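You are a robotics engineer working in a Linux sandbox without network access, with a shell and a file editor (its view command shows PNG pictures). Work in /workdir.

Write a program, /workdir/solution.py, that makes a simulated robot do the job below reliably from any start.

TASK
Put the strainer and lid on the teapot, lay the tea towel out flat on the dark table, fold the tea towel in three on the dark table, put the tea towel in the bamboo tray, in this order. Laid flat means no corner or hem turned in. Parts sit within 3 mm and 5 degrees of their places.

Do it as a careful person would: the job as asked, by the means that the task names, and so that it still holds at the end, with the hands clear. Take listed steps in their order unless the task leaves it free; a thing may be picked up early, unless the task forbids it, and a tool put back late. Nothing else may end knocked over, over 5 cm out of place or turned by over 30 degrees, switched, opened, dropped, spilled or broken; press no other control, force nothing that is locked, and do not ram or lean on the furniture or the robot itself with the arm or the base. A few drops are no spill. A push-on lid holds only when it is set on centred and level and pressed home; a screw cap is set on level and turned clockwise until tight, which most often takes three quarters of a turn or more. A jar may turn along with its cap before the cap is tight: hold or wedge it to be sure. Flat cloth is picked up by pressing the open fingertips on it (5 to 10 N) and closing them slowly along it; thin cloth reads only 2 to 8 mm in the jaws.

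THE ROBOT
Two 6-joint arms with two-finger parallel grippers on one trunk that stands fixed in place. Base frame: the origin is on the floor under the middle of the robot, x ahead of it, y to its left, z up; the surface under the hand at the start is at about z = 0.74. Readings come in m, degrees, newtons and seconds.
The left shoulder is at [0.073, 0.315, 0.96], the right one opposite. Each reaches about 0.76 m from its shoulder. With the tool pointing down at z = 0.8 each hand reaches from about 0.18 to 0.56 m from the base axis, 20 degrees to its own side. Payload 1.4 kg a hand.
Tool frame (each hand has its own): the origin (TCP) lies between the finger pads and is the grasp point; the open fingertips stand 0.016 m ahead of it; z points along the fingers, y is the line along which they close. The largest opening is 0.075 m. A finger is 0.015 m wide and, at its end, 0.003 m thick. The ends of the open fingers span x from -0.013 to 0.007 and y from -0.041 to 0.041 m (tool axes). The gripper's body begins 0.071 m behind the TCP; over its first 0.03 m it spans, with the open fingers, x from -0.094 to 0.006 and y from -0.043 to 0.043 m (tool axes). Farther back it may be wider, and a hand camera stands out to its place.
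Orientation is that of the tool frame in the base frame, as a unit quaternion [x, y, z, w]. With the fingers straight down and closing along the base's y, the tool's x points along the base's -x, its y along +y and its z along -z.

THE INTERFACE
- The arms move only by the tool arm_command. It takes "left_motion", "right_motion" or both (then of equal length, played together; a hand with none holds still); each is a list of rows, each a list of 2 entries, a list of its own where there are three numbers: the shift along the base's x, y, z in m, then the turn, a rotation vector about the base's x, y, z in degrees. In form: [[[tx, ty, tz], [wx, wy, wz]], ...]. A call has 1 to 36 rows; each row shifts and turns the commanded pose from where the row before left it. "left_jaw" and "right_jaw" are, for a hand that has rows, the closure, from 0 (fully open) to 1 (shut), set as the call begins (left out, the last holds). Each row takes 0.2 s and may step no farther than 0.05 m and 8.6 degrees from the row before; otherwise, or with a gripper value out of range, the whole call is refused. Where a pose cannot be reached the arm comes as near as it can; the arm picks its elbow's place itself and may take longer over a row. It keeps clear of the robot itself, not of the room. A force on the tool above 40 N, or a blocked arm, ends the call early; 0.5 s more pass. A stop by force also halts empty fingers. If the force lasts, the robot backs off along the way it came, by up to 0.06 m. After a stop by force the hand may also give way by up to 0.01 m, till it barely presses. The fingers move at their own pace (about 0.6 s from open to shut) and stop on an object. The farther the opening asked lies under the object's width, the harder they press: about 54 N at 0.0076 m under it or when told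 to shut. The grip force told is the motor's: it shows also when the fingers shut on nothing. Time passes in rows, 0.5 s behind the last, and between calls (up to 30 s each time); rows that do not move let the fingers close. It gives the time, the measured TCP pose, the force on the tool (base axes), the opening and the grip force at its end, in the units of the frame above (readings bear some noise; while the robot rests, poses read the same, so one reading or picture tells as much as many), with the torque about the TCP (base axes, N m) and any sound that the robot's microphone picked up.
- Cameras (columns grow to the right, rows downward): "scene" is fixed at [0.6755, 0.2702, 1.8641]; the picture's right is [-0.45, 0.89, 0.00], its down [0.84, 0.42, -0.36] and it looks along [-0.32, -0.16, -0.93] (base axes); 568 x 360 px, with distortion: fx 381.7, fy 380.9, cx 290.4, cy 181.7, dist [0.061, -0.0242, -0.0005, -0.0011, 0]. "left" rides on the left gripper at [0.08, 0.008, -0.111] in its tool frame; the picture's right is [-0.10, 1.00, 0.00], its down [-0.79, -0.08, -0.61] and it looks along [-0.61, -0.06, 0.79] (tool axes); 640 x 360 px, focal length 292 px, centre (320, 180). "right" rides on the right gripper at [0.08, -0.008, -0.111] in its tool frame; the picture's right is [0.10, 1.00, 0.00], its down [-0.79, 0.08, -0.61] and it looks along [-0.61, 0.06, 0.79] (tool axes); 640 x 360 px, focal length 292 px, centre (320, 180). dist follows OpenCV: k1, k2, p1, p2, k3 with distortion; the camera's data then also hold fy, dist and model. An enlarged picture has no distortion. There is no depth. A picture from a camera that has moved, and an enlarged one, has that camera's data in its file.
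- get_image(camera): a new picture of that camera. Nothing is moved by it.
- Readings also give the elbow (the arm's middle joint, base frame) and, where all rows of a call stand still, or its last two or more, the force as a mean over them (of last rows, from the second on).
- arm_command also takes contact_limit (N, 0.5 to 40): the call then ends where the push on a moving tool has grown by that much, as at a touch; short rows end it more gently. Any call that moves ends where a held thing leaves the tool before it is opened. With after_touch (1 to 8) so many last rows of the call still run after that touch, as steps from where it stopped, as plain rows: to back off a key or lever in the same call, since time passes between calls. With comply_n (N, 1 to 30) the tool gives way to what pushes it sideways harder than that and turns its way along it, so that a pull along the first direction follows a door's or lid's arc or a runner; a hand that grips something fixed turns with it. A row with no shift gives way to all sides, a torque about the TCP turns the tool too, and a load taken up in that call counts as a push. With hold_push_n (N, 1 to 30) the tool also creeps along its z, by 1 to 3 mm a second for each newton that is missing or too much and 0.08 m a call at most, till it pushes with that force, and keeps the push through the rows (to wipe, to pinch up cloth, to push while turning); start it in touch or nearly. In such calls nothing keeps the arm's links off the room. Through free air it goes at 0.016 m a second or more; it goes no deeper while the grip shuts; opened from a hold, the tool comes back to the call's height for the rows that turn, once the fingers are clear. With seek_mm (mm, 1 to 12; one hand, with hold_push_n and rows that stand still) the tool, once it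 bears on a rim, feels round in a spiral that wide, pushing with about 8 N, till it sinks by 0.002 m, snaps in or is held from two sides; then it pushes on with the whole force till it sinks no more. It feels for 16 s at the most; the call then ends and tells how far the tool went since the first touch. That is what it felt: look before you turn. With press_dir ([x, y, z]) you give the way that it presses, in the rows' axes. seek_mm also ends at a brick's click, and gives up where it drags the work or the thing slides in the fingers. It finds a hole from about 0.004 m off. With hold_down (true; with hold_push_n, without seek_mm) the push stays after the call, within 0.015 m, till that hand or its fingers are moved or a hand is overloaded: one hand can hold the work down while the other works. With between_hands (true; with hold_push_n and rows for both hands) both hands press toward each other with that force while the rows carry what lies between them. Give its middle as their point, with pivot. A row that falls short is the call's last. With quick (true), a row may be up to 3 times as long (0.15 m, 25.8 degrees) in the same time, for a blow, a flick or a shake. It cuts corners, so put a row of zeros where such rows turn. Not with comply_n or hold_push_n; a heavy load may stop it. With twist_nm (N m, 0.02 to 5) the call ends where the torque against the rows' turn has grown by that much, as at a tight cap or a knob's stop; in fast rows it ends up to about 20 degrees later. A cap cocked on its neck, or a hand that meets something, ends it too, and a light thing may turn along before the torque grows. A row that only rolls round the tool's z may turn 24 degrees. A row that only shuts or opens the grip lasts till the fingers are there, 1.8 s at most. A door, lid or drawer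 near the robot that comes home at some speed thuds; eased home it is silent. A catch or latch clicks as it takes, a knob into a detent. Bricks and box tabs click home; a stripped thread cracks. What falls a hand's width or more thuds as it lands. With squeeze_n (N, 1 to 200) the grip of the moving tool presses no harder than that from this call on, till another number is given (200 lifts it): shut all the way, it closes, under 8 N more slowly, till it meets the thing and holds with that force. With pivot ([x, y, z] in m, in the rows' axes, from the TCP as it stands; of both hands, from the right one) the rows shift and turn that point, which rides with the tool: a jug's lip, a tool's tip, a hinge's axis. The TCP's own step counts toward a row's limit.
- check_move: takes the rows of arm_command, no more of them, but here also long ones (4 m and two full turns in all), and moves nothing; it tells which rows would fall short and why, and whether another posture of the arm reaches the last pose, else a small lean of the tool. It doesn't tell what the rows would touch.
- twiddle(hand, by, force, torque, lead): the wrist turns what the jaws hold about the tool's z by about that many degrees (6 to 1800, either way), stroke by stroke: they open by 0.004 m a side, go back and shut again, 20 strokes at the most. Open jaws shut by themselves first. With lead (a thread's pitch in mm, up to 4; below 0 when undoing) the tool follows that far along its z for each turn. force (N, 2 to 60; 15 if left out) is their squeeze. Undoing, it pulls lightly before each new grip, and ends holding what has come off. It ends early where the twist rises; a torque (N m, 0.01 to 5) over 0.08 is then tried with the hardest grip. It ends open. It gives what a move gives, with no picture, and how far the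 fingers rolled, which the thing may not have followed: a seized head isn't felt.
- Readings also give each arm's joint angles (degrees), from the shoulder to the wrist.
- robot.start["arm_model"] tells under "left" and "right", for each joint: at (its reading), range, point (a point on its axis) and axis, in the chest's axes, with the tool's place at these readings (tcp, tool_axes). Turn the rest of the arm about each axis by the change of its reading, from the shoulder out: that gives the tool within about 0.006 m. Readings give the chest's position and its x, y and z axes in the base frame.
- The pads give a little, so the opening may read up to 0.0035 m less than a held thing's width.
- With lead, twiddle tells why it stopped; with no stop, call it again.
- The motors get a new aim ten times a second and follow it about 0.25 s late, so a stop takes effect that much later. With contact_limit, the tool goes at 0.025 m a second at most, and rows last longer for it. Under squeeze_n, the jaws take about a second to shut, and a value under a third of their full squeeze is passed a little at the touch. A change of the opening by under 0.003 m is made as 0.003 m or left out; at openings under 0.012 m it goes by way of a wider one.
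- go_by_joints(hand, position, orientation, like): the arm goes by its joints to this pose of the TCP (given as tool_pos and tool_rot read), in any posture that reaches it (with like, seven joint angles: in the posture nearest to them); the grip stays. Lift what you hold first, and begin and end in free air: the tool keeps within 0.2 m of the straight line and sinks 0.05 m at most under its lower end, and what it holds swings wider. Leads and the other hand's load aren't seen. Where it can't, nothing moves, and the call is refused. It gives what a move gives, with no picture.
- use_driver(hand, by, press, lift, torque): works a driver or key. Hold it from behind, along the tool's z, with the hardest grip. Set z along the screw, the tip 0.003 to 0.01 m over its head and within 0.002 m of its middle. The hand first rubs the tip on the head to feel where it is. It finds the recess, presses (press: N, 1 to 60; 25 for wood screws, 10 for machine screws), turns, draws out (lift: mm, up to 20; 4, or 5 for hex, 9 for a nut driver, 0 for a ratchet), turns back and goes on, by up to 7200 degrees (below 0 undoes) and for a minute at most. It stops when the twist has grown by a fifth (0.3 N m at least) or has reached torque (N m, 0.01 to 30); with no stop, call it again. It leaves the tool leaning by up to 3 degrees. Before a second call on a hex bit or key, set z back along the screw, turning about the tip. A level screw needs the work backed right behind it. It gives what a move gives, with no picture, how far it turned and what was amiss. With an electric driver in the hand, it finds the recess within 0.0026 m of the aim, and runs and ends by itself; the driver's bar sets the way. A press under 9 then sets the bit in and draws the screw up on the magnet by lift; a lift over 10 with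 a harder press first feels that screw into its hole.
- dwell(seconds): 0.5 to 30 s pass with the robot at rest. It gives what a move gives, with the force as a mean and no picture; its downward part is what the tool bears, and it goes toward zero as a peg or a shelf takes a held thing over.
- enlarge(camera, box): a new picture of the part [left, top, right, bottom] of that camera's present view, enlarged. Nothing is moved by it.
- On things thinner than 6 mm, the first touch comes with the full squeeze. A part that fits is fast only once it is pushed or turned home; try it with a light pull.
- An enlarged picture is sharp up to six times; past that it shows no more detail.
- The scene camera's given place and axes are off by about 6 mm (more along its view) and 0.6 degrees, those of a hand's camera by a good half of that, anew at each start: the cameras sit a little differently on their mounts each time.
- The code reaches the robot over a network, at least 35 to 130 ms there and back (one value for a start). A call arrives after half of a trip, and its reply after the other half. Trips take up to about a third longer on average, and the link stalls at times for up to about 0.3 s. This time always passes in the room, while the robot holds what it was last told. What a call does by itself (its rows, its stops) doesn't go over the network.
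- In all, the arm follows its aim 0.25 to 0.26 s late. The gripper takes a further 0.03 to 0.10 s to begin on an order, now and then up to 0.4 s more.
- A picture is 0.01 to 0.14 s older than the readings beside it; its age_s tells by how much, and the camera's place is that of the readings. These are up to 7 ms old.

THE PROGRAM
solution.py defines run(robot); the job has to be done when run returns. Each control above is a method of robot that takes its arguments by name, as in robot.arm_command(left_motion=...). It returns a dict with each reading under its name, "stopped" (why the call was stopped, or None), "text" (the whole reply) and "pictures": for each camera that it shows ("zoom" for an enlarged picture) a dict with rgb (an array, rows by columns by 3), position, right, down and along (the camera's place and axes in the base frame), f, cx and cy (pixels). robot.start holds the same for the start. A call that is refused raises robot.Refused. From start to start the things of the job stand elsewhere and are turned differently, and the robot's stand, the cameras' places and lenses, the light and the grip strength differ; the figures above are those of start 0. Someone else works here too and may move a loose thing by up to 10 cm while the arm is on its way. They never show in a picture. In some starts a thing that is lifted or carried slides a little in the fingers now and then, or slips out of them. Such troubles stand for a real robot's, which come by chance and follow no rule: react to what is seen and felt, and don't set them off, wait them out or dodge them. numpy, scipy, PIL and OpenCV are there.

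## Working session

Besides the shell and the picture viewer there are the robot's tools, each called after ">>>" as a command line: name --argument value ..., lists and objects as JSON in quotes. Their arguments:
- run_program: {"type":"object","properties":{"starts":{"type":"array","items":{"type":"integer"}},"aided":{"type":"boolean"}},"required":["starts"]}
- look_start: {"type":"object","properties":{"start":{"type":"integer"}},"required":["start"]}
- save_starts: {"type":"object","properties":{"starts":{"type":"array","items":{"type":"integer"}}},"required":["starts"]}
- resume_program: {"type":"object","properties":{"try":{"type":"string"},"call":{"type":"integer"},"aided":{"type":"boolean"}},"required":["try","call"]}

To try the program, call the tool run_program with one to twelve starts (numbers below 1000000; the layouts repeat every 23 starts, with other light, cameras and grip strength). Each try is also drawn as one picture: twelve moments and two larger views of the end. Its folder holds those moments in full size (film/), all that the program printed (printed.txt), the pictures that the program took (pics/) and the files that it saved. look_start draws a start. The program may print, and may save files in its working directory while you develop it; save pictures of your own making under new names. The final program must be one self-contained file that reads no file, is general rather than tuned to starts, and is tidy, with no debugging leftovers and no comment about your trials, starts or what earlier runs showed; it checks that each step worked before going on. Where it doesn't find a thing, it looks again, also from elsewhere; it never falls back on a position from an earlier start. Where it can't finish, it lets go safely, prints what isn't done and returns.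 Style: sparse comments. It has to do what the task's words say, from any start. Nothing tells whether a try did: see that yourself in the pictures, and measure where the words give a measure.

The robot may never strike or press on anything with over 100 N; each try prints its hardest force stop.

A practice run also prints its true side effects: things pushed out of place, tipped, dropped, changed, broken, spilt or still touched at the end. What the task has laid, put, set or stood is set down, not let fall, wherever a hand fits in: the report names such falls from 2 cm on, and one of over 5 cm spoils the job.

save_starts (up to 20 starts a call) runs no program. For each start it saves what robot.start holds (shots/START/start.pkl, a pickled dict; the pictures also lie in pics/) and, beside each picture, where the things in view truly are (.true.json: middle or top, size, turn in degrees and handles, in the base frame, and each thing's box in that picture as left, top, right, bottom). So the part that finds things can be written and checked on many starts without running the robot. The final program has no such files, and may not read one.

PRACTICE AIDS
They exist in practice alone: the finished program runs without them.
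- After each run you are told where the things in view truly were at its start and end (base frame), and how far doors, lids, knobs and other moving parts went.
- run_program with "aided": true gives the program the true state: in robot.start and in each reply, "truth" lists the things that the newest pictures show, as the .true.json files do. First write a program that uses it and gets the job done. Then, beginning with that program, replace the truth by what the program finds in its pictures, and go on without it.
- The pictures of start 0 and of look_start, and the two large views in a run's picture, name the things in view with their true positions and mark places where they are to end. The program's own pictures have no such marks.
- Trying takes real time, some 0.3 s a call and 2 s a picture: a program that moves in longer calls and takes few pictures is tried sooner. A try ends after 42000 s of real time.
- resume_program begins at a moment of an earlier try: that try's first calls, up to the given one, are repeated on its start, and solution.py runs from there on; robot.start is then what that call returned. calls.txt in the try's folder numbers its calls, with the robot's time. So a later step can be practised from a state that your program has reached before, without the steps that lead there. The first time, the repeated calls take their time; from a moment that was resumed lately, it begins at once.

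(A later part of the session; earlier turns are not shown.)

View /workdir/tmp/m0.png

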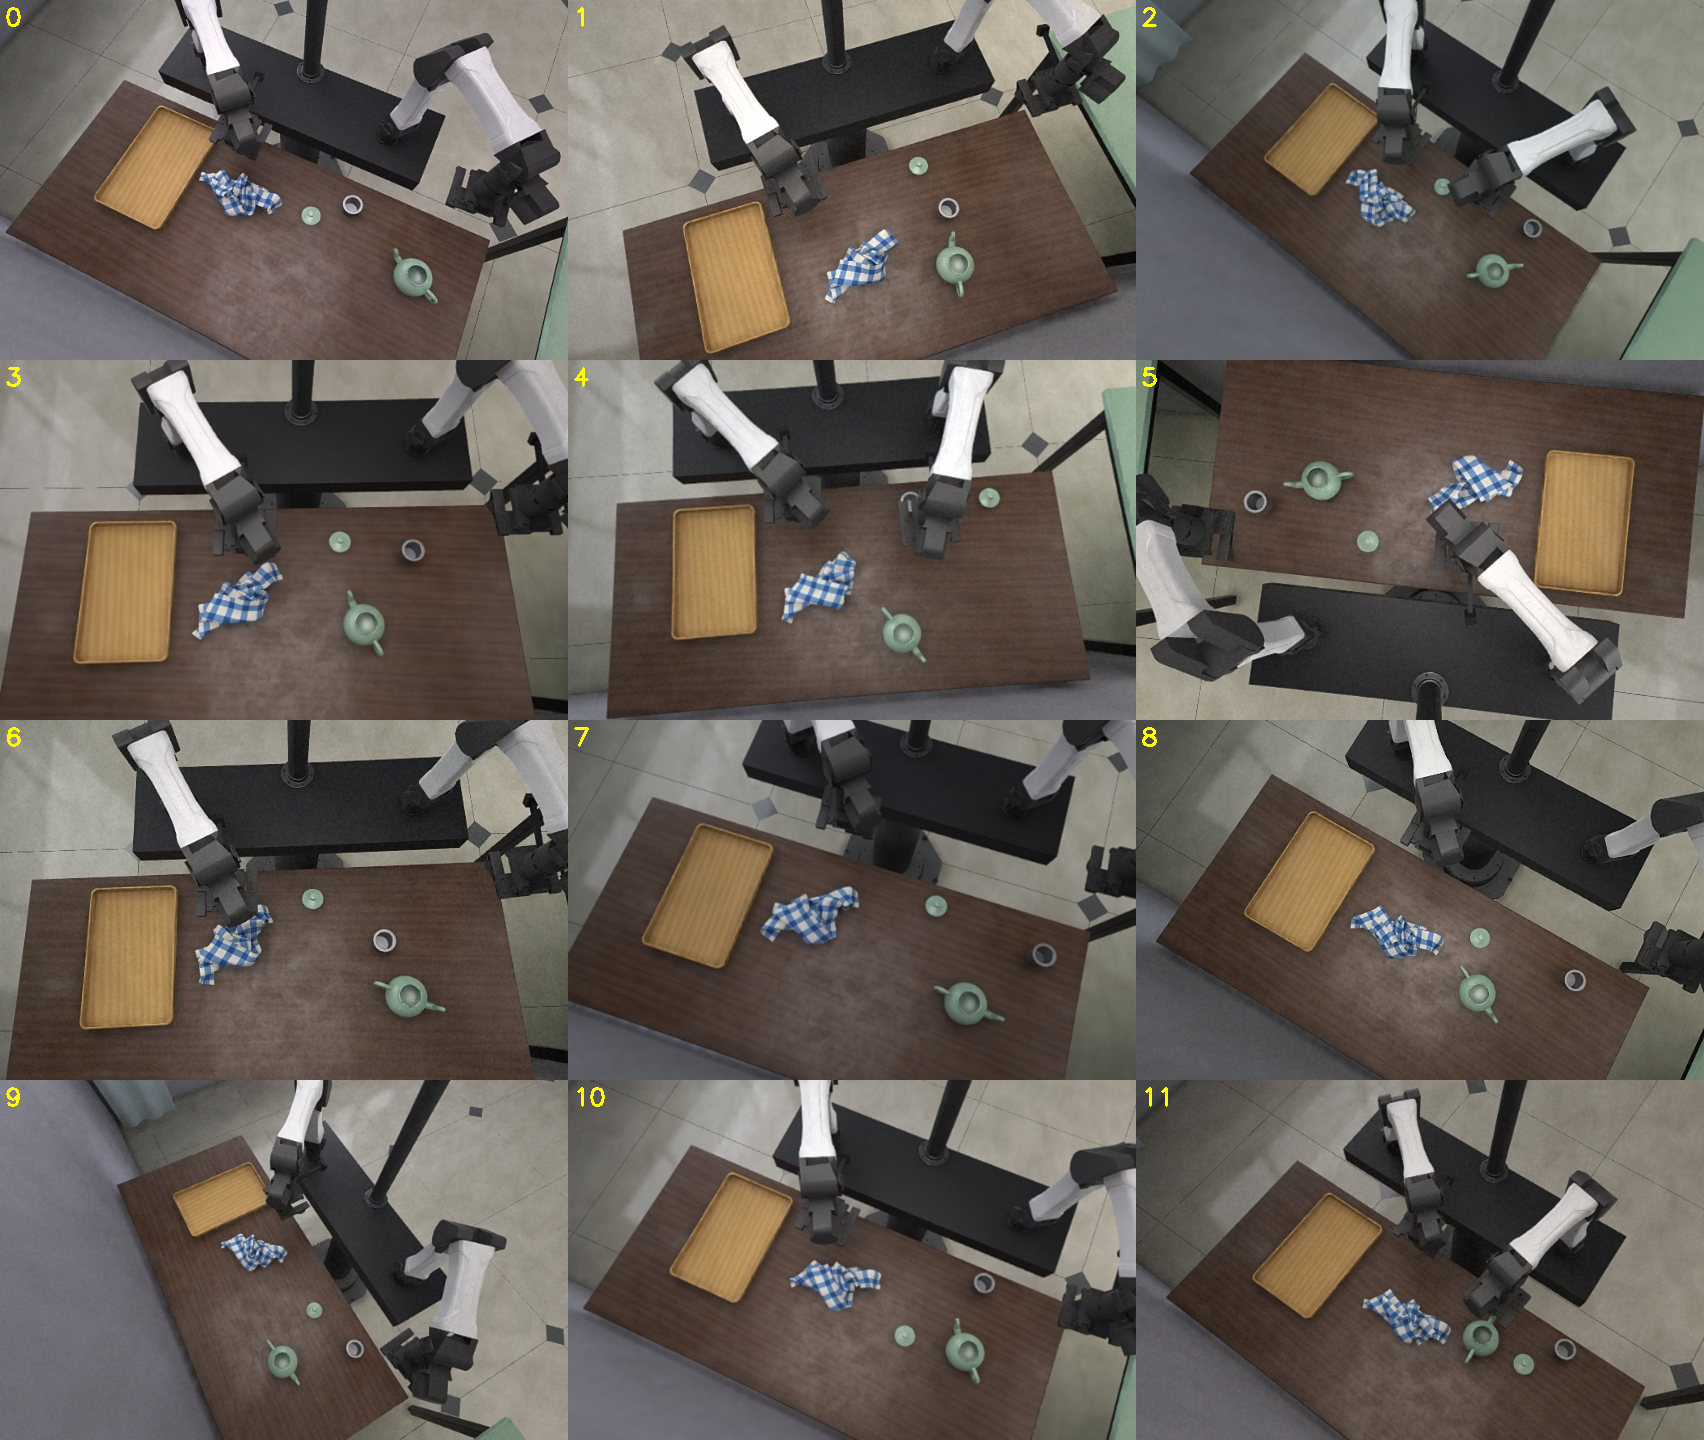

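View /workdir/tmp/m1.png

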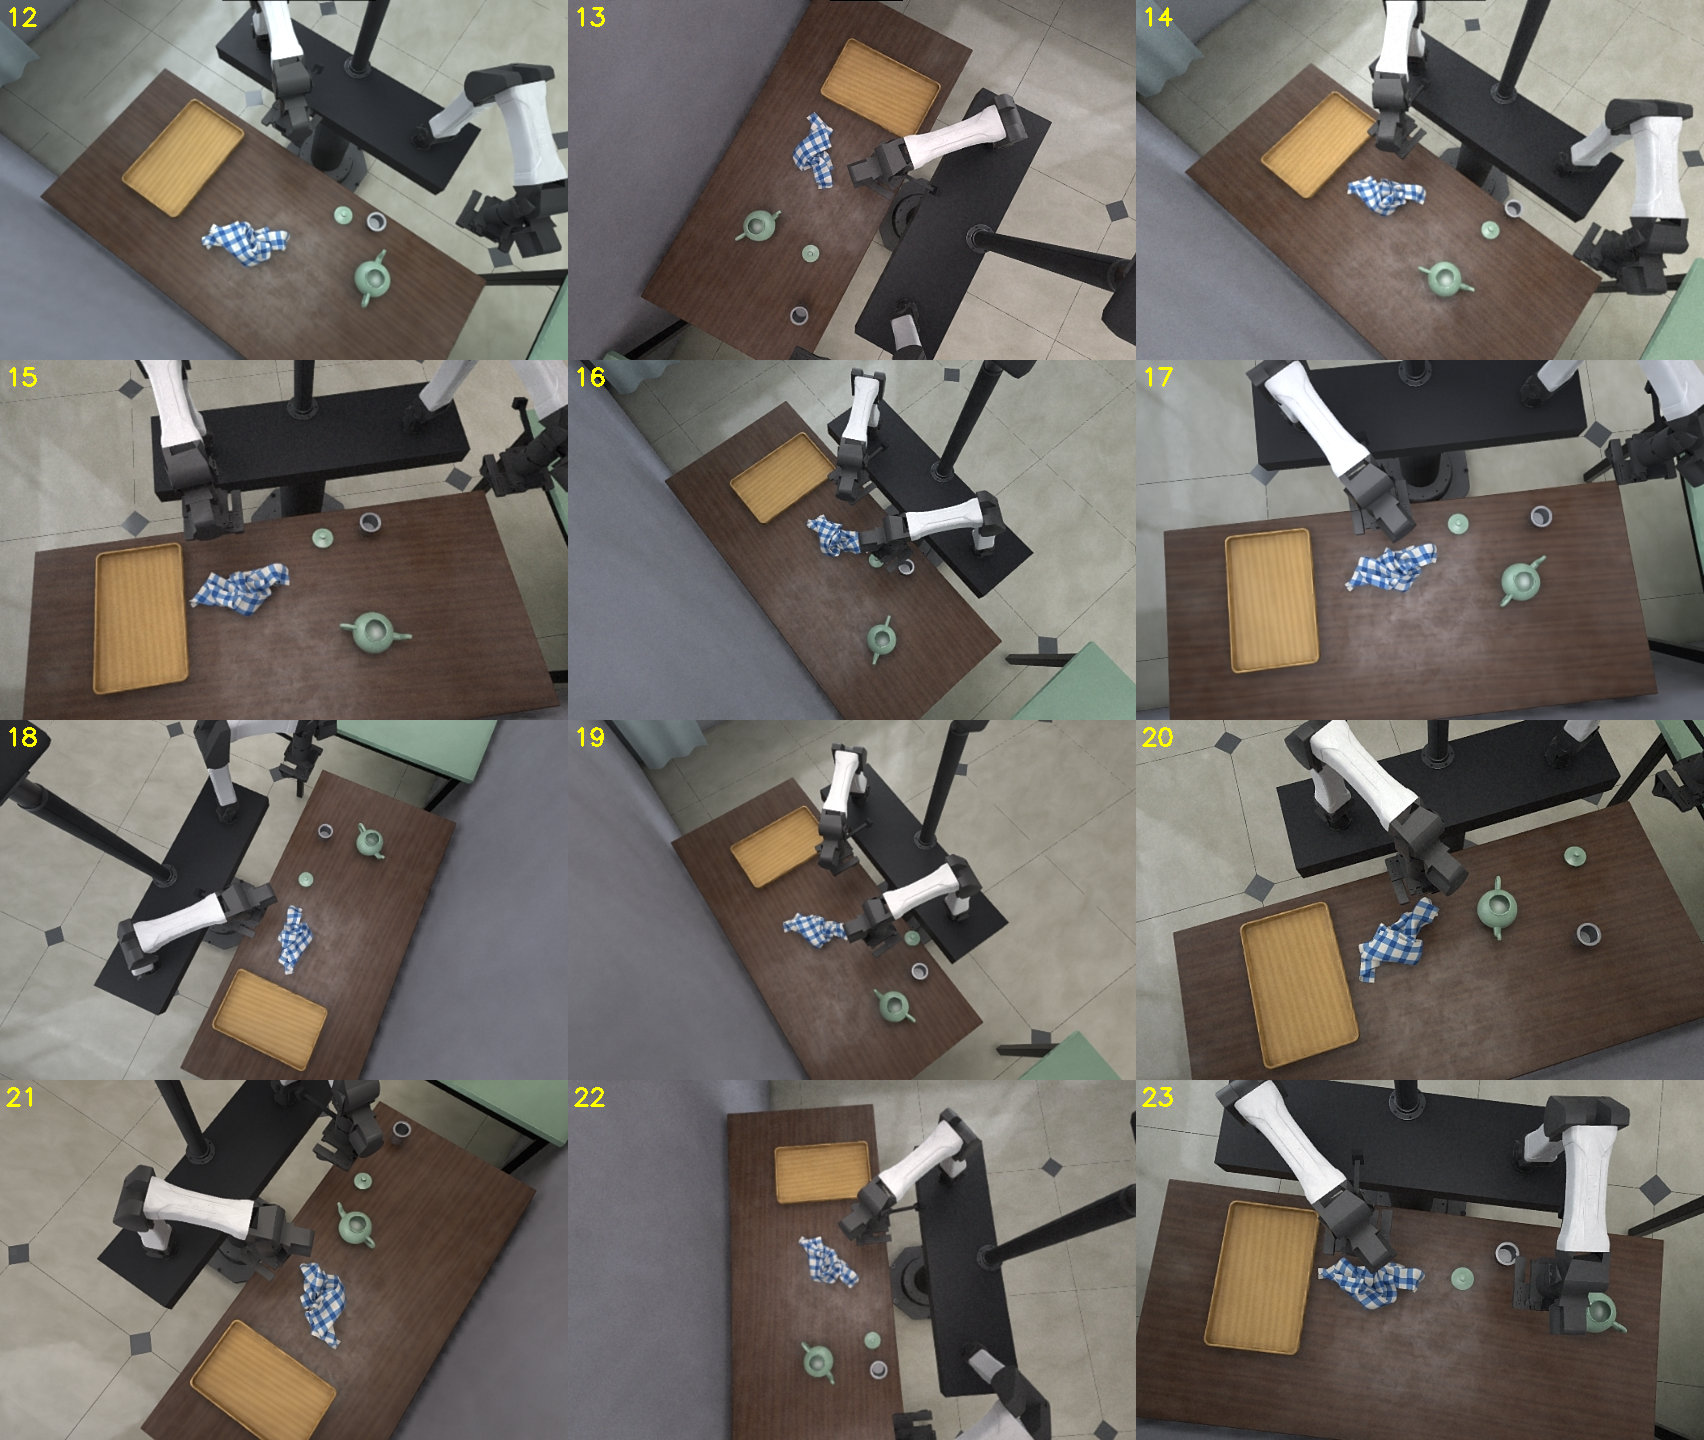

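```bash
cd /workdir; python3 -c "
import json,pickle
for i in range(26):
    d=json.load(open(f'shots/{i}/pics/000_scene.true.json'))
    s=pickle.load(open(f'shots/{i}/start.pkl','rb'))
    print(i, s['left_tool_pos'], s['right_tool_pos'], s['pictures']['scene']['position'])
    for t in d['things']:
        if t['name']=='tea towel': print('    towel',t['centre'],t['lies_open'],t['top_z'],t['own_corners'])
        elif t['name']!='towel tray': print('   ',t['name'],t.get('centre',t.get('top')),t['size'],t['yaw'],end=';')
    print()
"
```

```text
0 [0.1998, 0.5214, 1.0135] [0.271, -0.0265, 0.9834] [0.6755 0.2702 1.8641]
    teapot [0.397, 0.52, 0.778] [0.18, 0.101, 0.076] 62.0;    tea strainer [0.283, 0.29, 0.77] [0.058, 0.058, 0.06] -4.0;    teapot lid [0.353, 0.19, 0.757] [0.058, 0.058, 0.035] -62.0;    towel [0.385, -0.03, 0.76] 0.18 0.812 [[0.403, 0.072, 0.741], [0.347, 0.009, 0.741], [0.399, -0.177, 0.741], [0.389, -0.053, 0.796]]
    dark table [0.485, 0.05, 0.74] [1.28, 0.58] -90.0;    bamboo tray [0.41, -0.31, 0.751] [0.23, 0.37, 0.022] -90.0;
1 [0.2745, 0.4431, 0.9818] [0.3241, -0.2207, 0.984] [ 0.6415 -0.1516  1.8742]
    teapot [0.631, 0.135, 0.778] [0.18, 0.101, 0.076] -13.0;    tea strainer [0.478, 0.173, 0.77] [0.058, 0.058, 0.06] -76.0;    teapot lid [0.316, 0.149, 0.757] [0.058, 0.058, 0.035] -171.0;    towel [0.547, -0.109, 0.762] 0.17 0.804 [[0.523, 0.007, 0.741], [0.498, -0.094, 0.741], [0.626, -0.219, 0.741], [0.519, -0.168, 0.767]]
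    dark table [0.535, -0.1, 0.74] [1.28, 0.58] -90.0;    bamboo tray [0.46, -0.46, 0.751] [0.23, 0.37, 0.022] -90.0;
2 [0.3017, 0.1455, 0.9839] [0.3182, -0.1036, 0.9833] [0.5677 0.1346 1.8444]
    teapot [0.479, 0.326, 0.778] [0.18, 0.101, 0.076] -41.0;    tea strainer [0.296, 0.349, 0.77] [0.058, 0.058, 0.06] 75.0;    teapot lid [0.348, 0.034, 0.757] [0.058, 0.058, 0.035] -171.0;    towel [0.514, -0.111, 0.76] 0.21 0.794 [[0.525, 0.004, 0.741], [0.471, -0.075, 0.741], [0.538, -0.246, 0.743], [0.532, -0.143, 0.782]]
    dark table [0.535, -0.05, 0.74] [1.28, 0.58] -90.0;    bamboo tray [0.46, -0.41, 0.751] [0.23, 0.37, 0.022] -90.0;
3 [0.2743, 0.4451, 0.983] [0.3079, -0.1266, 0.9833] [ 0.6171 -0.0389  1.8698]
    teapot [0.515, 0.146, 0.778] [0.18, 0.101, 0.076] 26.0;    tea strainer [0.33, 0.282, 0.77] [0.058, 0.058, 0.06] -81.0;    teapot lid [0.29, 0.1, 0.757] [0.058, 0.058, 0.035] -6.0;    towel [0.441, -0.167, 0.76] 0.18 0.798 [[0.389, -0.057, 0.741], [0.378, -0.156, 0.741], [0.543, -0.269, 0.741], [0.427, -0.234, 0.755]]
    dark table [0.485, -0.1, 0.74] [1.28, 0.58] -90.0;    bamboo tray [0.41, -0.46, 0.751] [0.23, 0.37, 0.022] -90.0;
4 [0.3378, 0.206, 0.9838] [0.2614, -0.0785, 0.9832] [0.5842 0.042  1.8927]
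    teapot [0.627, 0.152, 0.778] [0.18, 0.101, 0.076] -147.0;    tea strainer [0.264, 0.209, 0.77] [0.058, 0.058, 0.06] -7.0;    teapot lid [0.258, 0.448, 0.757] [0.058, 0.058, 0.035] 89.0;    towel [0.482, -0.056, 0.765] 0.18 0.806 [[0.423, 0.041, 0.741], [0.407, -0.034, 0.741], [0.576, -0.152, 0.741], [0.44, -0.115, 0.756]]
    bamboo tray [0.41, -0.36, 0.751] [0.23, 0.37, 0.022] -90.0;
5 [0.221, 0.5067, 0.983] [0.2658, -0.0504, 0.9837] [0.2692 0.0231 1.9033]
    teapot [0.444, 0.345, 0.778] [0.18, 0.101, 0.076] -73.0;    tea strainer [0.366, 0.5, 0.77] [0.058, 0.058, 0.06] -106.0;    teapot lid [0.297, 0.207, 0.757] [0.058, 0.058, 0.035] 71.0;    towel [0.473, -0.055, 0.762] 0.19 0.791 [[0.435, 0.053, 0.741], [0.428, -0.029, 0.741], [0.561, -0.152, 0.741], [0.434, -0.084, 0.772]]
    dark table [0.485, 0.0, 0.74] [1.28, 0.58] -90.0;    bamboo tray [0.41, -0.36, 0.751] [0.23, 0.37, 0.022] -90.0;
6 [0.2726, 0.4496, 0.9822] [0.2915, -0.1636, 0.984] [ 0.5805 -0.0446  1.878 ]
    teapot [0.551, 0.25, 0.778] [0.18, 0.101, 0.076] -115.0;    tea strainer [0.41, 0.204, 0.77] [0.058, 0.058, 0.06] -121.0;    teapot lid [0.278, 0.028, 0.757] [0.058, 0.058, 0.035] -2.0;    towel [0.39, -0.185, 0.761] 0.18 0.796 [[0.338, -0.085, 0.741], [0.353, -0.181, 0.741], [0.499, -0.245, 0.741], [0.372, -0.233, 0.783]]
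    dark table [0.485, -0.1, 0.74] [1.28, 0.58] -90.0;    bamboo tray [0.41, -0.46, 0.751] [0.23, 0.37, 0.022] -90.0;
7 [0.2425, 0.4844, 1.013] [0.2618, -0.0797, 0.9833] [0.7141 0.0862 1.8672]
    teapot [0.58, 0.322, 0.778] [0.18, 0.101, 0.076] -98.0;    tea strainer [0.404, 0.474, 0.77] [0.058, 0.058, 0.06] 50.0;    teapot lid [0.349, 0.188, 0.757] [0.058, 0.058, 0.035] 42.0;    towel [0.478, -0.124, 0.762] 0.2 0.801 [[0.418, -0.014, 0.741], [0.454, -0.118, 0.741], [0.582, -0.204, 0.741], [0.447, -0.163, 0.783]]
    dark table [0.585, -0.05, 0.74] [1.28, 0.58] -90.0;
8 [0.2422, 0.4857, 1.018] [0.261, -0.0768, 1.0084] [0.5396 0.0519 1.892 ]
    teapot [0.55, 0.223, 0.778] [0.18, 0.101, 0.076] -118.0;    tea strainer [0.384, 0.435, 0.77] [0.058, 0.058, 0.06] -103.0;    teapot lid [0.408, 0.158, 0.757] [0.058, 0.058, 0.035] -26.0;    towel [0.519, -0.048, 0.759] 0.19 0.803 [[0.516, 0.071, 0.741], [0.477, -0.016, 0.741], [0.574, -0.187, 0.741], [0.536, -0.057, 0.785]]
    dark table [0.585, 0.0, 0.74] [1.28, 0.58] -90.0;
9 [0.2275, 0.4988, 0.9825] [0.2656, -0.0662, 0.9835] [0.5478 0.376  1.8166]
    teapot [0.554, 0.346, 0.778] [0.18, 0.101, 0.076] -81.0;    tea strainer [0.321, 0.429, 0.77] [0.058, 0.058, 0.06] -38.0;    teapot lid [0.366, 0.245, 0.757] [0.058, 0.058, 0.035] -143.0;    towel [0.456, -0.075, 0.761] 0.19 0.803 [[0.382, 0.016, 0.741], [0.395, -0.081, 0.741], [0.566, -0.156, 0.744], [0.476, -0.155, 0.765]]
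    dark table [0.535, 0.0, 0.74] [1.28, 0.58] -90.0;    bamboo tray [0.46, -0.36, 0.751] [0.23, 0.37, 0.022] -90.0;
10 [0.2625, 0.4621, 0.9799] [0.2952, -0.1553, 0.984] [0.6196 0.0495 1.8837]
    teapot [0.448, 0.303, 0.778] [0.18, 0.101, 0.076] 40.0;    tea strainer [0.249, 0.283, 0.77] [0.058, 0.058, 0.06] -81.0;    teapot lid [0.475, 0.137, 0.757] [0.058, 0.058, 0.035] -64.0;    towel [0.411, -0.105, 0.76] 0.19 0.802 [[0.378, 0.016, 0.741], [0.353, -0.075, 0.741], [0.481, -0.228, 0.741], [0.377, -0.157, 0.77]]
    dark table [0.485, -0.1, 0.74] [1.28, 0.58] -90.0;    bamboo tray [0.41, -0.46, 0.751] [0.23, 0.37, 0.022] -90.0;
11 [0.3124, 0.2403, 0.9842] [0.2723, -0.0127, 0.9836] [0.7227 0.3014 2.151 ]
    teapot [0.397, 0.25, 0.778] [0.18, 0.101, 0.076] 3.0;    tea strainer [0.293, 0.459, 0.77] [0.058, 0.058, 0.06] -3.0;    teapot lid [0.384, 0.39, 0.757] [0.058, 0.058, 0.035] -17.0;    towel [0.471, 0.049, 0.76] 0.18 0.8 [[0.47, 0.169, 0.741], [0.424, 0.092, 0.741], [0.519, -0.093, 0.741], [0.471, 0.025, 0.784]]
    dark table [0.535, 0.05, 0.74] [1.28, 0.58] -90.0;    bamboo tray [0.46, -0.31, 0.751] [0.23, 0.37, 0.022] -90.0;
12 [0.2173, 0.5109, 0.9827] [0.2721, -0.0167, 0.9832] [0.6534 0.2123 1.8433]
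    teapot [0.49, 0.407, 0.778] [0.18, 0.101, 0.076] 12.0;    tea strainer [0.342, 0.326, 0.77] [0.058, 0.058, 0.06] -11.0;    teapot lid [0.372, 0.233, 0.757] [0.058, 0.058, 0.035] -165.0;    towel [0.615, 0.039, 0.761] 0.19 0.802 [[0.574, 0.143, 0.741], [0.556, 0.051, 0.741], [0.708, -0.053, 0.743], [0.584, -0.029, 0.764]]
    dark table [0.585, 0.05, 0.74] [1.28, 0.58] -90.0;    bamboo tray [0.51, -0.31, 0.751] [0.23, 0.37, 0.022] -90.0;
13 [0.215, 0.51, 1.0183] [0.2716, -0.0226, 0.9831] [0.3392 0.0897 1.8749]
    teapot [0.596, 0.303, 0.778] [0.18, 0.101, 0.076] 60.0;    tea strainer [0.336, 0.488, 0.77] [0.058, 0.058, 0.06] -88.0;    teapot lid [0.402, 0.309, 0.757] [0.058, 0.058, 0.035] -52.0;    towel [0.55, -0.004, 0.762] 0.19 0.804 [[0.488, 0.102, 0.741], [0.487, 0.009, 0.741], [0.645, -0.101, 0.741], [0.515, -0.05, 0.754]]
    dark table [0.535, 0.05, 0.74] [1.28, 0.58] -90.0;    bamboo tray [0.46, -0.31, 0.751] [0.23, 0.37, 0.022] -90.0;
14 [0.2556, 0.4732, 0.9831] [0.3144, -0.1107, 0.9835] [0.636  0.2237 1.839 ]
    teapot [0.555, 0.221, 0.778] [0.18, 0.101, 0.076] -72.0;    tea strainer [0.245, 0.259, 0.77] [0.058, 0.058, 0.06] -109.0;    teapot lid [0.337, 0.241, 0.757] [0.058, 0.058, 0.035] -179.0;    towel [0.46, -0.1, 0.762] 0.19 0.811 [[0.409, 0.012, 0.741], [0.386, -0.07, 0.741], [0.541, -0.212, 0.741], [0.446, -0.167, 0.754]]
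    dark table [0.535, -0.05, 0.74] [1.28, 0.58] -90.0;    bamboo tray [0.46, -0.41, 0.751] [0.23, 0.37, 0.022] -90.0;
15 [0.2896, 0.4157, 0.9821] [0.299, -0.2577, 0.9839] [ 0.7234 -0.1471  1.8555]
    teapot [0.602, 0.08, 0.778] [0.18, 0.101, 0.076] -109.0;    tea strainer [0.311, 0.132, 0.77] [0.058, 0.058, 0.06] 75.0;    teapot lid [0.32, 0.002, 0.757] [0.058, 0.058, 0.035] -153.0;    towel [0.434, -0.233, 0.76] 0.18 0.803 [[0.439, -0.114, 0.741], [0.392, -0.198, 0.741], [0.461, -0.378, 0.741], [0.444, -0.258, 0.781]]
    dark table [0.535, -0.15, 0.74] [1.28, 0.58] -90.0;    bamboo tray [0.46, -0.51, 0.751] [0.23, 0.37, 0.022] -90.0;
16 [0.3079, 0.1261, 0.984] [0.2552, -0.0973, 1.0221] [0.6288 0.3065 2.178 ]
    teapot [0.521, 0.321, 0.778] [0.18, 0.101, 0.076] -149.0;    tea strainer [0.285, 0.182, 0.77] [0.058, 0.058, 0.06] -2.0;    teapot lid [0.343, 0.086, 0.757] [0.058, 0.058, 0.035] -29.0;    towel [0.404, -0.073, 0.762] 0.19 0.808 [[0.353, 0.042, 0.741], [0.337, -0.05, 0.741], [0.463, -0.18, 0.741], [0.375, -0.102, 0.78]]
    dark table [0.485, -0.05, 0.74] [1.28, 0.58] -90.0;    bamboo tray [0.41, -0.41, 0.751] [0.23, 0.37, 0.022] -90.0;
17 [0.2692, 0.4549, 0.9827] [0.3109, -0.1201, 0.9834] [ 0.5372 -0.0467  1.9037]
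    teapot [0.545, 0.22, 0.778] [0.18, 0.101, 0.076] -47.0;    tea strainer [0.376, 0.296, 0.77] [0.058, 0.058, 0.06] 120.0;    teapot lid [0.362, 0.073, 0.757] [0.058, 0.058, 0.035] -111.0;    towel [0.465, -0.115, 0.76] 0.18 0.8 [[0.465, -0.004, 0.741], [0.42, -0.078, 0.741], [0.516, -0.252, 0.741], [0.501, -0.137, 0.785]]
    dark table [0.585, -0.1, 0.74] [1.28, 0.58] -90.0;
18 [0.2142, 0.5131, 0.9835] [0.272, -0.0102, 0.9831] [ 0.485  -0.0571  1.9024]
    teapot [0.59, 0.46, 0.778] [0.18, 0.101, 0.076] 143.0;    tea strainer [0.411, 0.424, 0.77] [0.058, 0.058, 0.06] -8.0;    teapot lid [0.417, 0.225, 0.757] [0.058, 0.058, 0.035] 65.0;    towel [0.469, -0.008, 0.762] 0.18 0.803 [[0.453, 0.109, 0.741], [0.42, 0.019, 0.741], [0.521, -0.131, 0.741], [0.453, -0.066, 0.775]]
    dark table [0.585, 0.05, 0.74] [1.28, 0.58] -90.0;    bamboo tray [0.51, -0.31, 0.751] [0.23, 0.37, 0.022] -90.0;
19 [0.3175, 0.2343, 0.9844] [0.2672, -0.0491, 0.9837] [0.5853 0.4851 2.1453]
    teapot [0.418, 0.429, 0.778] [0.18, 0.101, 0.076] 109.0;    tea strainer [0.273, 0.386, 0.77] [0.058, 0.058, 0.06] -90.0;    teapot lid [0.207, 0.267, 0.757] [0.058, 0.058, 0.035] -14.0;    towel [0.484, 0.036, 0.76] 0.18 0.8 [[0.416, 0.13, 0.741], [0.422, 0.039, 0.741], [0.595, -0.034, 0.741], [0.469, -0.028, 0.758]]
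    dark table [0.485, 0.0, 0.74] [1.28, 0.58] -90.0;    bamboo tray [0.41, -0.36, 0.751] [0.23, 0.37, 0.022] -90.0;
20 [0.2887, 0.4242, 1.0087] [0.2939, -0.1582, 0.9837] [ 0.6549 -0.2363  1.8698]
    teapot [0.388, 0.026, 0.778] [0.18, 0.101, 0.076] 160.0;    tea strainer [0.521, 0.212, 0.77] [0.058, 0.058, 0.06] -148.0;    teapot lid [0.302, 0.284, 0.757] [0.058, 0.058, 0.035] -72.0;    towel [0.383, -0.236, 0.763] 0.18 0.808 [[0.35, -0.123, 0.741], [0.316, -0.198, 0.741], [0.47, -0.331, 0.741], [0.35, -0.278, 0.768]]
    dark table [0.485, -0.15, 0.74] [1.28, 0.58] -90.0;    bamboo tray [0.41, -0.51, 0.751] [0.23, 0.37, 0.022] -90.0;
21 [0.2975, 0.1497, 1.0241] [0.2942, -0.1584, 0.9836] [ 0.5161 -0.3252  1.8863]
    teapot [0.468, 0.095, 0.778] [0.18, 0.101, 0.076] -16.0;    tea strainer [0.414, 0.454, 0.77] [0.058, 0.058, 0.06] 95.0;    teapot lid [0.401, 0.255, 0.757] [0.058, 0.058, 0.035] 0.0;    towel [0.509, -0.153, 0.761] 0.21 0.805 [[0.428, -0.064, 0.741], [0.457, -0.166, 0.741], [0.625, -0.223, 0.741], [0.499, -0.21, 0.789]]
    dark table [0.585, -0.1, 0.74] [1.28, 0.58] -90.0;    bamboo tray [0.51, -0.46, 0.751] [0.23, 0.37, 0.022] -90.0;
22 [0.2462, 0.4801, 0.9823] [0.3161, -0.1102, 0.9834] [0.4097 0.139  1.8813]
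    teapot [0.57, 0.304, 0.778] [0.18, 0.101, 0.076] -54.0;    tea strainer [0.363, 0.346, 0.77] [0.058, 0.058, 0.06] -140.0;    teapot lid [0.374, 0.251, 0.757] [0.058, 0.058, 0.035] -64.0;    towel [0.517, -0.042, 0.76] 0.19 0.8 [[0.442, 0.055, 0.741], [0.454, -0.038, 0.741], [0.624, -0.134, 0.741], [0.526, -0.094, 0.771]]
    dark table [0.585, -0.05, 0.74] [1.28, 0.58] -90.0;    bamboo tray [0.51, -0.41, 0.751] [0.23, 0.37, 0.022] -90.0;
23 [0.3349, 0.3272, 0.984] [0.2709, -0.0388, 0.9829] [0.4763 0.105  1.9213]
    teapot [0.397, 0.52, 0.778] [0.18, 0.101, 0.076] 62.0;    tea strainer [0.283, 0.29, 0.77] [0.058, 0.058, 0.06] -4.0;    teapot lid [0.353, 0.19, 0.757] [0.058, 0.058, 0.035] -62.0;    towel [0.385, -0.03, 0.76] 0.18 0.812 [[0.403, 0.072, 0.741], [0.347, 0.009, 0.741], [0.399, -0.177, 0.741], [0.389, -0.053, 0.796]]
    dark table [0.485, 0.05, 0.74] [1.28, 0.58] -90.0;    bamboo tray [0.41, -0.31, 0.751] [0.23, 0.37, 0.022] -90.0;
24 [0.2769, 0.4467, 0.9822] [0.248, -0.1083, 1.019] [0.4747 0.3184 1.8311]
    teapot [0.631, 0.135, 0.778] [0.18, 0.101, 0.076] -13.0;    tea strainer [0.478, 0.173, 0.77] [0.058, 0.058, 0.06] -76.0;    teapot lid [0.316, 0.149, 0.757] [0.058, 0.058, 0.035] -171.0;    towel [0.547, -0.109, 0.762] 0.17 0.804 [[0.523, 0.007, 0.741], [0.498, -0.094, 0.741], [0.626, -0.219, 0.741], [0.519, -0.168, 0.767]]
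    dark table [0.535, -0.1, 0.74] [1.28, 0.58] -90.0;
25 [0.2522, 0.477, 1.0249] [0.2651, -0.0673, 0.9833] [0.4769 0.1382 1.8829]
    teapot [0.479, 0.326, 0.778] [0.18, 0.101, 0.076] -41.0;    tea strainer [0.296, 0.349, 0.77] [0.058, 0.058, 0.06] 75.0;    teapot lid [0.348, 0.035, 0.757] [0.058, 0.058, 0.035] -171.0;    towel [0.514, -0.111, 0.76] 0.21 0.794 [[0.525, 0.004, 0.741], [0.471, -0.075, 0.741], [0.539, -0.246, 0.743], [0.532, -0.143, 0.782]]
    dark table [0.535, -0.05, 0.74] [1.28, 0.58] -90.0;
```

```bash
cd /workdir; cat > solution.py <<'EOF'
import numpy as np, time, os
def run(robot):
    print(os.getcwd(), os.listdir('.'))
    s = robot.start
    print([k for k in s], dir(robot))
    for t in s['truth']: print(t)
    for box in ([385,240,449,310],[295,185,375,235],[190,155,290,225]):
        r = robot.enlarge(camera='scene', box=box)
        z = r['pictures']['zoom']
        print({k:(v if k!='rgb' else v.shape) for k,v in z.items()})
    print(r['text'])
    for box in ([255,125,385,215],[75,75,185,175]):
        r = robot.enlarge(camera='left', box=box)
    r = robot.enlarge(camera='right', box=[200,80,420,205])
    r = robot.enlarge(camera='scene', box=[0,0,568,360])
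    z = r['pictures']['zoom']
    print({k:(v if k!='rgb' else v.shape) for k,v in z.items()})
    r = robot.arm_command(left_motion=[[[0.01,-0.02,0],[0,0,0]]]*10)
    print(r['text']); print(list(r), list(r['pictures']))
    r = robot.check_move(left_motion=[[[0.5,-0.02,0],[0,0,0]]])
    print(r['text']); print(list(r))
    r = robot.dwell(seconds=0.5)
    print(r['text']); print(list(r))
EOF
python3 -c "import mujoco; print(mujoco.__version__)"; python3 - <<'EOF'
import importlib.metadata as m
print([(d.metadata['Name'],d.version) for d in m.distributions()])
EOF
```

```text
3.10.0
[('opencv-python-headless', '4.12.0.88'), ('PyOpenGL', '3.1.10'), ('scipy', '1.16.1'), ('pillow', '12.3.0'), ('fsspec', '2024.12.0'), ('numpy', '2.3.5'), ('absl-py', '2.2.2'), ('glfw', '2.10.0'), ('mujoco', '3.10.0'), ('etils', '1.12.0'), ('typing_extensions', '4.15.0'), ('importlib_resources', '6.4.4'), ('zipp', '3.21.0')]
```

>>> run_program --starts '[0]' --aided true

```text
start 0: the program ran to its end; ended at 4 s after 10 calls; force stops 0; side effects: none; picture: runs/003_start0/film.png
truly, at the start (base frame, m): teapot middle [0.397, 0.52, 0.778], turned 62.0 degrees; tea strainer middle [0.283, 0.29, 0.77], turned -4.0 degrees; teapot lid middle [0.353, 0.19, 0.757], turned -62.0 degrees; tea towel middle [0.385, -0.03, 0.76], its own corners [[0.403, 0.072, 0.741], [0.347, 0.009, 0.741], [0.399, -0.177, 0.741], [0.389, -0.053, 0.796]], 18% lying open; dark table top [0.485, 0.05, 0.74], turned -90.0 degrees; towel tray top [0.41, -0.31, 0.746], turned -90.0 degrees; bamboo tray middle [0.41, -0.31, 0.751], turned -90.0 degrees
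truly, at the end (base frame, m): teapot middle [0.397, 0.52, 0.778], turned 62.0 degrees; tea strainer middle [0.283, 0.29, 0.77], turned -4.0 degrees; teapot lid middle [0.353, 0.19, 0.757], turned -62.0 degrees; tea towel middle [0.385, -0.03, 0.76], its own corners [[0.403, 0.072, 0.741], [0.347, 0.009, 0.741], [0.399, -0.177, 0.741], [0.389, -0.053, 0.796]], 18% lying open; dark table top [0.485, 0.05, 0.74], turned -90.0 degrees; towel tray top [0.41, -0.31, 0.746], turned -90.0 degrees; bamboo tray middle [0.41, -0.31, 0.751], turned -90.0 degrees
ipper_force: 0.1
left_joint angles: [-4.4, 2.5, 0.0, 94.1, 83.1, 89.8, -4.4]
left_elbow: [0.0921, 0.3022, 1.224]
right_tool_pos: [0.2711, -0.0264, 0.9834]
right_tool_rot: [-0.002, 1.0, 0.003, -0.003]
right_wrist_force: [0.8, -0.2, 0.5]
right_ft_torque: [0.02, -0.02, -0.01]
right_gripper_width: 0.075
right_gripper_force: 0.0
right_joint angles: [46.8, 22.9, 0.0, 76.3, 80.8, 89.6, 46.7]
right_elbow: [0.1438, -0.2099, 1.2029]
left joints allow a turn about the tool's z of: [120.0, -130.0]
chest position: [0.0002, 0.0001, 0.96]
chest axes: [[1.0, 0.0, 0.0], [0.0, 1.0, 0.0], [0.0, 0.0, 1.0]]
['stopped', 'text', 't', 'left_tool_pos', 'left_tool_rot', 'left_wrist_force', 'left_ft_torque', 'left_gripper_width', 'left_gripper_force', 'left_joint angles', 'left_elbow', 'right_tool_pos', 'right_tool_rot', 'right_wrist_force', 'right_ft_torque', 'right_gripper_width', 'right_gripper_force', 'right_joint angles', 'right_elbow', "left joints allow a turn about the tool's z of", 'chest position', 'chest axes', 'truth', 'pictures'] []
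left hand would fall short: row 1 (row 1: joint 4 at its end (1 is at the shoulder); short by 0.409 m and 0.0 degrees; no clear posture reaches the last pose from here)
['stopped', 'text', 'left hand would fall short', 'truth', 'pictures']
t: 4.3
left_tool_pos: [0.2987, 0.3211, 1.0145]
left_tool_rot: [0.0, 1.0, -0.002, 0.004]
left_wrist_force: [-2.0, 0.6, -0.9]
left_mean force: [-1.9, 0.49, -1.28]
left_ft_torque: [-0.04, -0.02, -0.02]
left_gripper_width: 0.075
left_gripper_force: 0.0
left_joint angles: [-4.4, 2.5, 0.0, 94.1, 83.0, 89.8, -4.4]
left_elbow: [0.0909, 0.302, 1.2239]
right_tool_pos: [0.2711, -0.0264, 0.9834]
right_tool_rot: [-0.002, 1.0, 0.003, -0.003]
right_wrist_force: [-1.0, 0.9, 0.9]
right_mean force: [0.23, 0.21, 0.51]
right_ft_torque: [-0.02, 0.01, 0.01]
right_gripper_width: 0.075
right_gripper_force: 0.1
right_joint angles: [46.8, 22.9, 0.0, 76.3, 80.8, 89.6, 46.7]
right_elbow: [0.1438, -0.2099, 1.2029]
chest position: [0.0002, 0.0001, 0.96]
chest axes: [[1.0, 0.0, 0.0], [0.0, 1.0, 0.0], [0.0, 0.0, 1.0]]
['stopped', 'text', 't', 'left_tool_pos', 'left_tool_rot', 'left_wrist_force', 'left_mean force', 'left_ft_torque', 'left_gripper_width', 'left_gripper_force', 'left_joint angles', 'left_elbow', 'right_tool_pos', 'right_tool_rot', 'right_wrist_force', 'right_mean force', 'right_ft_torque', 'right_gripper_width', 'right_gripper_force', 'right_joint angles', 'right_elbow', 'chest position', 'chest axes', 'truth', 'pictures']
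```

```bash
cd /workdir; ls -R runs | head -60; head -c 3500 runs/003_start0/printed.txt; cat runs/003_start0/calls.txt
```

```text
runs:
003_start0

runs/003_start0:
calls.txt
film
film.png
pics
printed.txt
solution.py

runs/003_start0/film:
00_0s.png
01_0s.png
02_0s.png
03_0s.png
04_0s.png
05_0s.png
06_4s.png
07_4s.png
08_4s.png
09_4s.png
10_4s.png
11_4s.png

runs/003_start0/pics:
000_left.json
000_left.png
000_right.json
000_right.png
000_scene.json
000_scene.png
001_zoom.json
001_zoom.png
002_zoom.json
002_zoom.png
003_zoom.json
003_zoom.png
004_zoom.json
004_zoom.png
005_zoom.json
005_zoom.png
006_zoom.json
006_zoom.png
007_zoom.json
007_zoom.png
/workdir/runs/003_start0 ['.link', 'solution.py', 'printed.txt', 'pics']
['stopped', 'text', 't', 'left_tool_pos', 'left_tool_rot', 'left_wrist_force', 'left_ft_torque', 'left_gripper_width', 'left_gripper_force', 'left_joint angles', 'left_elbow', 'right_tool_pos', 'right_tool_rot', 'right_wrist_force', 'right_ft_torque', 'right_gripper_width', 'right_gripper_force', 'right_joint angles', 'right_elbow', 'chest position', 'chest axes', 'truth', 'pictures', 'arm_model'] ['Refused', '__class__', '__copy__', '__deepcopy__', '__delattr__', '__dict__', '__dir__', '__doc__', '__eq__', '__firstlineno__', '__format__', '__ge__', '__getattr__', '__getattribute__', '__getstate__', '__gt__', '__hash__', '__init__', '__init_subclass__', '__le__', '__lt__', '__module__', '__ne__', '__new__', '__reduce__', '__reduce_ex__', '__repr__', '__setattr__', '__sizeof__', '__static_attributes__', '__str__', '__subclasshook__', '__weakref__', '_answer', '_n', 'start']
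{'name': 'teapot', 'centre': [0.397, 0.52, 0.778], 'size': [0.18, 0.101, 0.076], 'yaw': 62.0, 'tilt': 0, 'foot_top_z': [0.74, 0.816]}
{'name': 'tea strainer', 'centre': [0.283, 0.29, 0.77], 'size': [0.058, 0.058, 0.06], 'yaw': -4.0, 'tilt': 0, 'foot_top_z': [0.74, 0.8]}
{'name': 'teapot lid', 'centre': [0.353, 0.19, 0.757], 'size': [0.058, 0.058, 0.035], 'yaw': -62.0, 'tilt': 0, 'foot_top_z': [0.74, 0.775]}
{'name': 'tea towel', 'centre': [0.385, -0.03, 0.76], 'corners': [[0.399, -0.177, 0.741], [0.403, 0.072, 0.741], [0.352, 0.092, 0.741], [0.372, -0.18, 0.748]], 'top_z': 0.812, 'own_corners': [[0.403, 0.072, 0.741], [0.347, 0.009, 0.741], [0.399, -0.177, 0.741], [0.389, -0.053, 0.796]], 'lies_open': 0.18}
{'name': 'dark table', 'top': [0.485, 0.05, 0.74], 'size': [1.28, 0.58], 'yaw': -90.0}
{'name': 'towel tray', 'top': [0.41, -0.31, 0.746], 'size': [0.218, 0.358], 'yaw': -90.0}
{'name': 'bamboo tray', 'centre': [0.41, -0.31, 0.751], 'size': [0.23, 0.37, 0.022], 'yaw': -90.0, 'tilt': 0, 'foot_top_z': [0.74, 0.762]}
{'position': array([0.6755, 0.2702, 1.8641]), 'right': array([-0.4465,  0.8948,  0.    ]), 'down': array([ 0.8361,  0.4172, -0.3561]), 'along': array([-0.3187, -0.159 , -0.9344]), 'f': 1958.7, 'cx': -360.0, 'cy': -297.0, 'age_s': 0.041, 'rgb': (357, 568, 3)}
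{'position': array([0.6755, 0.2702, 1.8641]), 'right': array([-0.4465,  0.8948,  0.    ]), 'down': array([ 0.8361,  0.4172, -0.3561]), 'along': array([-0.3187, -0.159 , -0.9344]), 'f': 2716.3, 'cx': -32.8, 'cy': -23.0, 'age_s': 0.031, 'rgb': (357, 568, 3)}
{'position': array([0.6755, 0.2702, 1.8641]), 'right': array([-0.4465,  0.8948,  0.    ]), 'down': array([ 0.8361,  0.4172, -0.3561]), 'along': array([-0.3187, -0.159 , -0.9344]), 'f': 1947.5, 'cx': 539.8, 'cy': 136.2, 'age_s': 0.045, 'rgb': (357, 568, 3)}
5.10 times; it has an f, cx and cy of its own
{'position': array([0.6755, 0.2702, 1.8641]), 'right': array([-0.4465,  0.8948,  0.    ]), 'down': array([ 0.8361,  0.4172, -0.3561]), 'along': array([-0.3187, -0.159 , -0.9344]), 'f': 382.8, 'cx': 288.0, 'cy': 180.1, 'age_s': 0.03, 'rgb': (357, 568, 3)}
t: 3.2
left_tool_pos: [0.2985, 0.3211, 1.0145]
left_tool_rot: [0.0, 1.0, -0.002, 0.004]
left_wrist_force: [-2.3, 0.2, -1.7]
left_ft_torque: [-0.05, -0.08, -0.09]
left_gripper_width: 0.075
left_gripper_force: 0.1
left_joint angles: [-4.4, 2.5, 0.0, 94.1, 83.1, 89.8, -4.4]
left_elbow: [0.0921, 0.3022, 1.224]
right_tool_pos: [0.2711, -0.0264, 0.9834]
right_tool_rot: [-0.002, 1.0, 0.003, -0.003]
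right_wrist_force: [0.8, -0.2, 0.5]
rig1 0.1 s enlarge
2 0.2 s enlarge
3 0.2 s enlarge
4 0.3 s enlarge
5 0.4 s enlarge
6 0.5 s enlarge
7 0.6 s enlarge
8 3.2 s arm_command
9 3.3 s check_move
10 4.3 s dwell
```

```bash
cd /workdir; cat > mont.py <<'EOF'
import sys, cv2, numpy as np
def mont(files, out, cols=3, w=560, labels=None):
    ims=[]
    for k,f in enumerate(files):
        im=cv2.imread(f) if isinstance(f,str) else f
        h=int(w*0.6)
        s=min(w/im.shape[1],h/im.shape[0]); im=cv2.resize(im,None,fx=s,fy=s,interpolation=cv2.INTER_AREA)
        c=np.zeros((h,w,3),np.uint8); c[:im.shape[0],:im.shape[1]]=im[:h,:w]
        lab=labels[k] if labels else (f.split('/')[-1][:-4] if isinstance(f,str) else str(k))
        cv2.putText(c,lab,(4,16),0,0.5,(0,255,255),1); ims.append(c)
    while len(ims)%cols: ims.append(np.zeros_like(ims[0]))
    cv2.imwrite(out,np.vstack([np.hstack(ims[i:i+cols]) for i in range(0,len(ims),cols)]))
if __name__=='__main__':
    mont(sys.argv[3:],'tmp/m.png',int(sys.argv[1]),int(sys.argv[2]))
EOF
python3 mont.py 3 560 runs/003_start0/pics/00[1-6]_zoom.png
```

```text
(no output)
```

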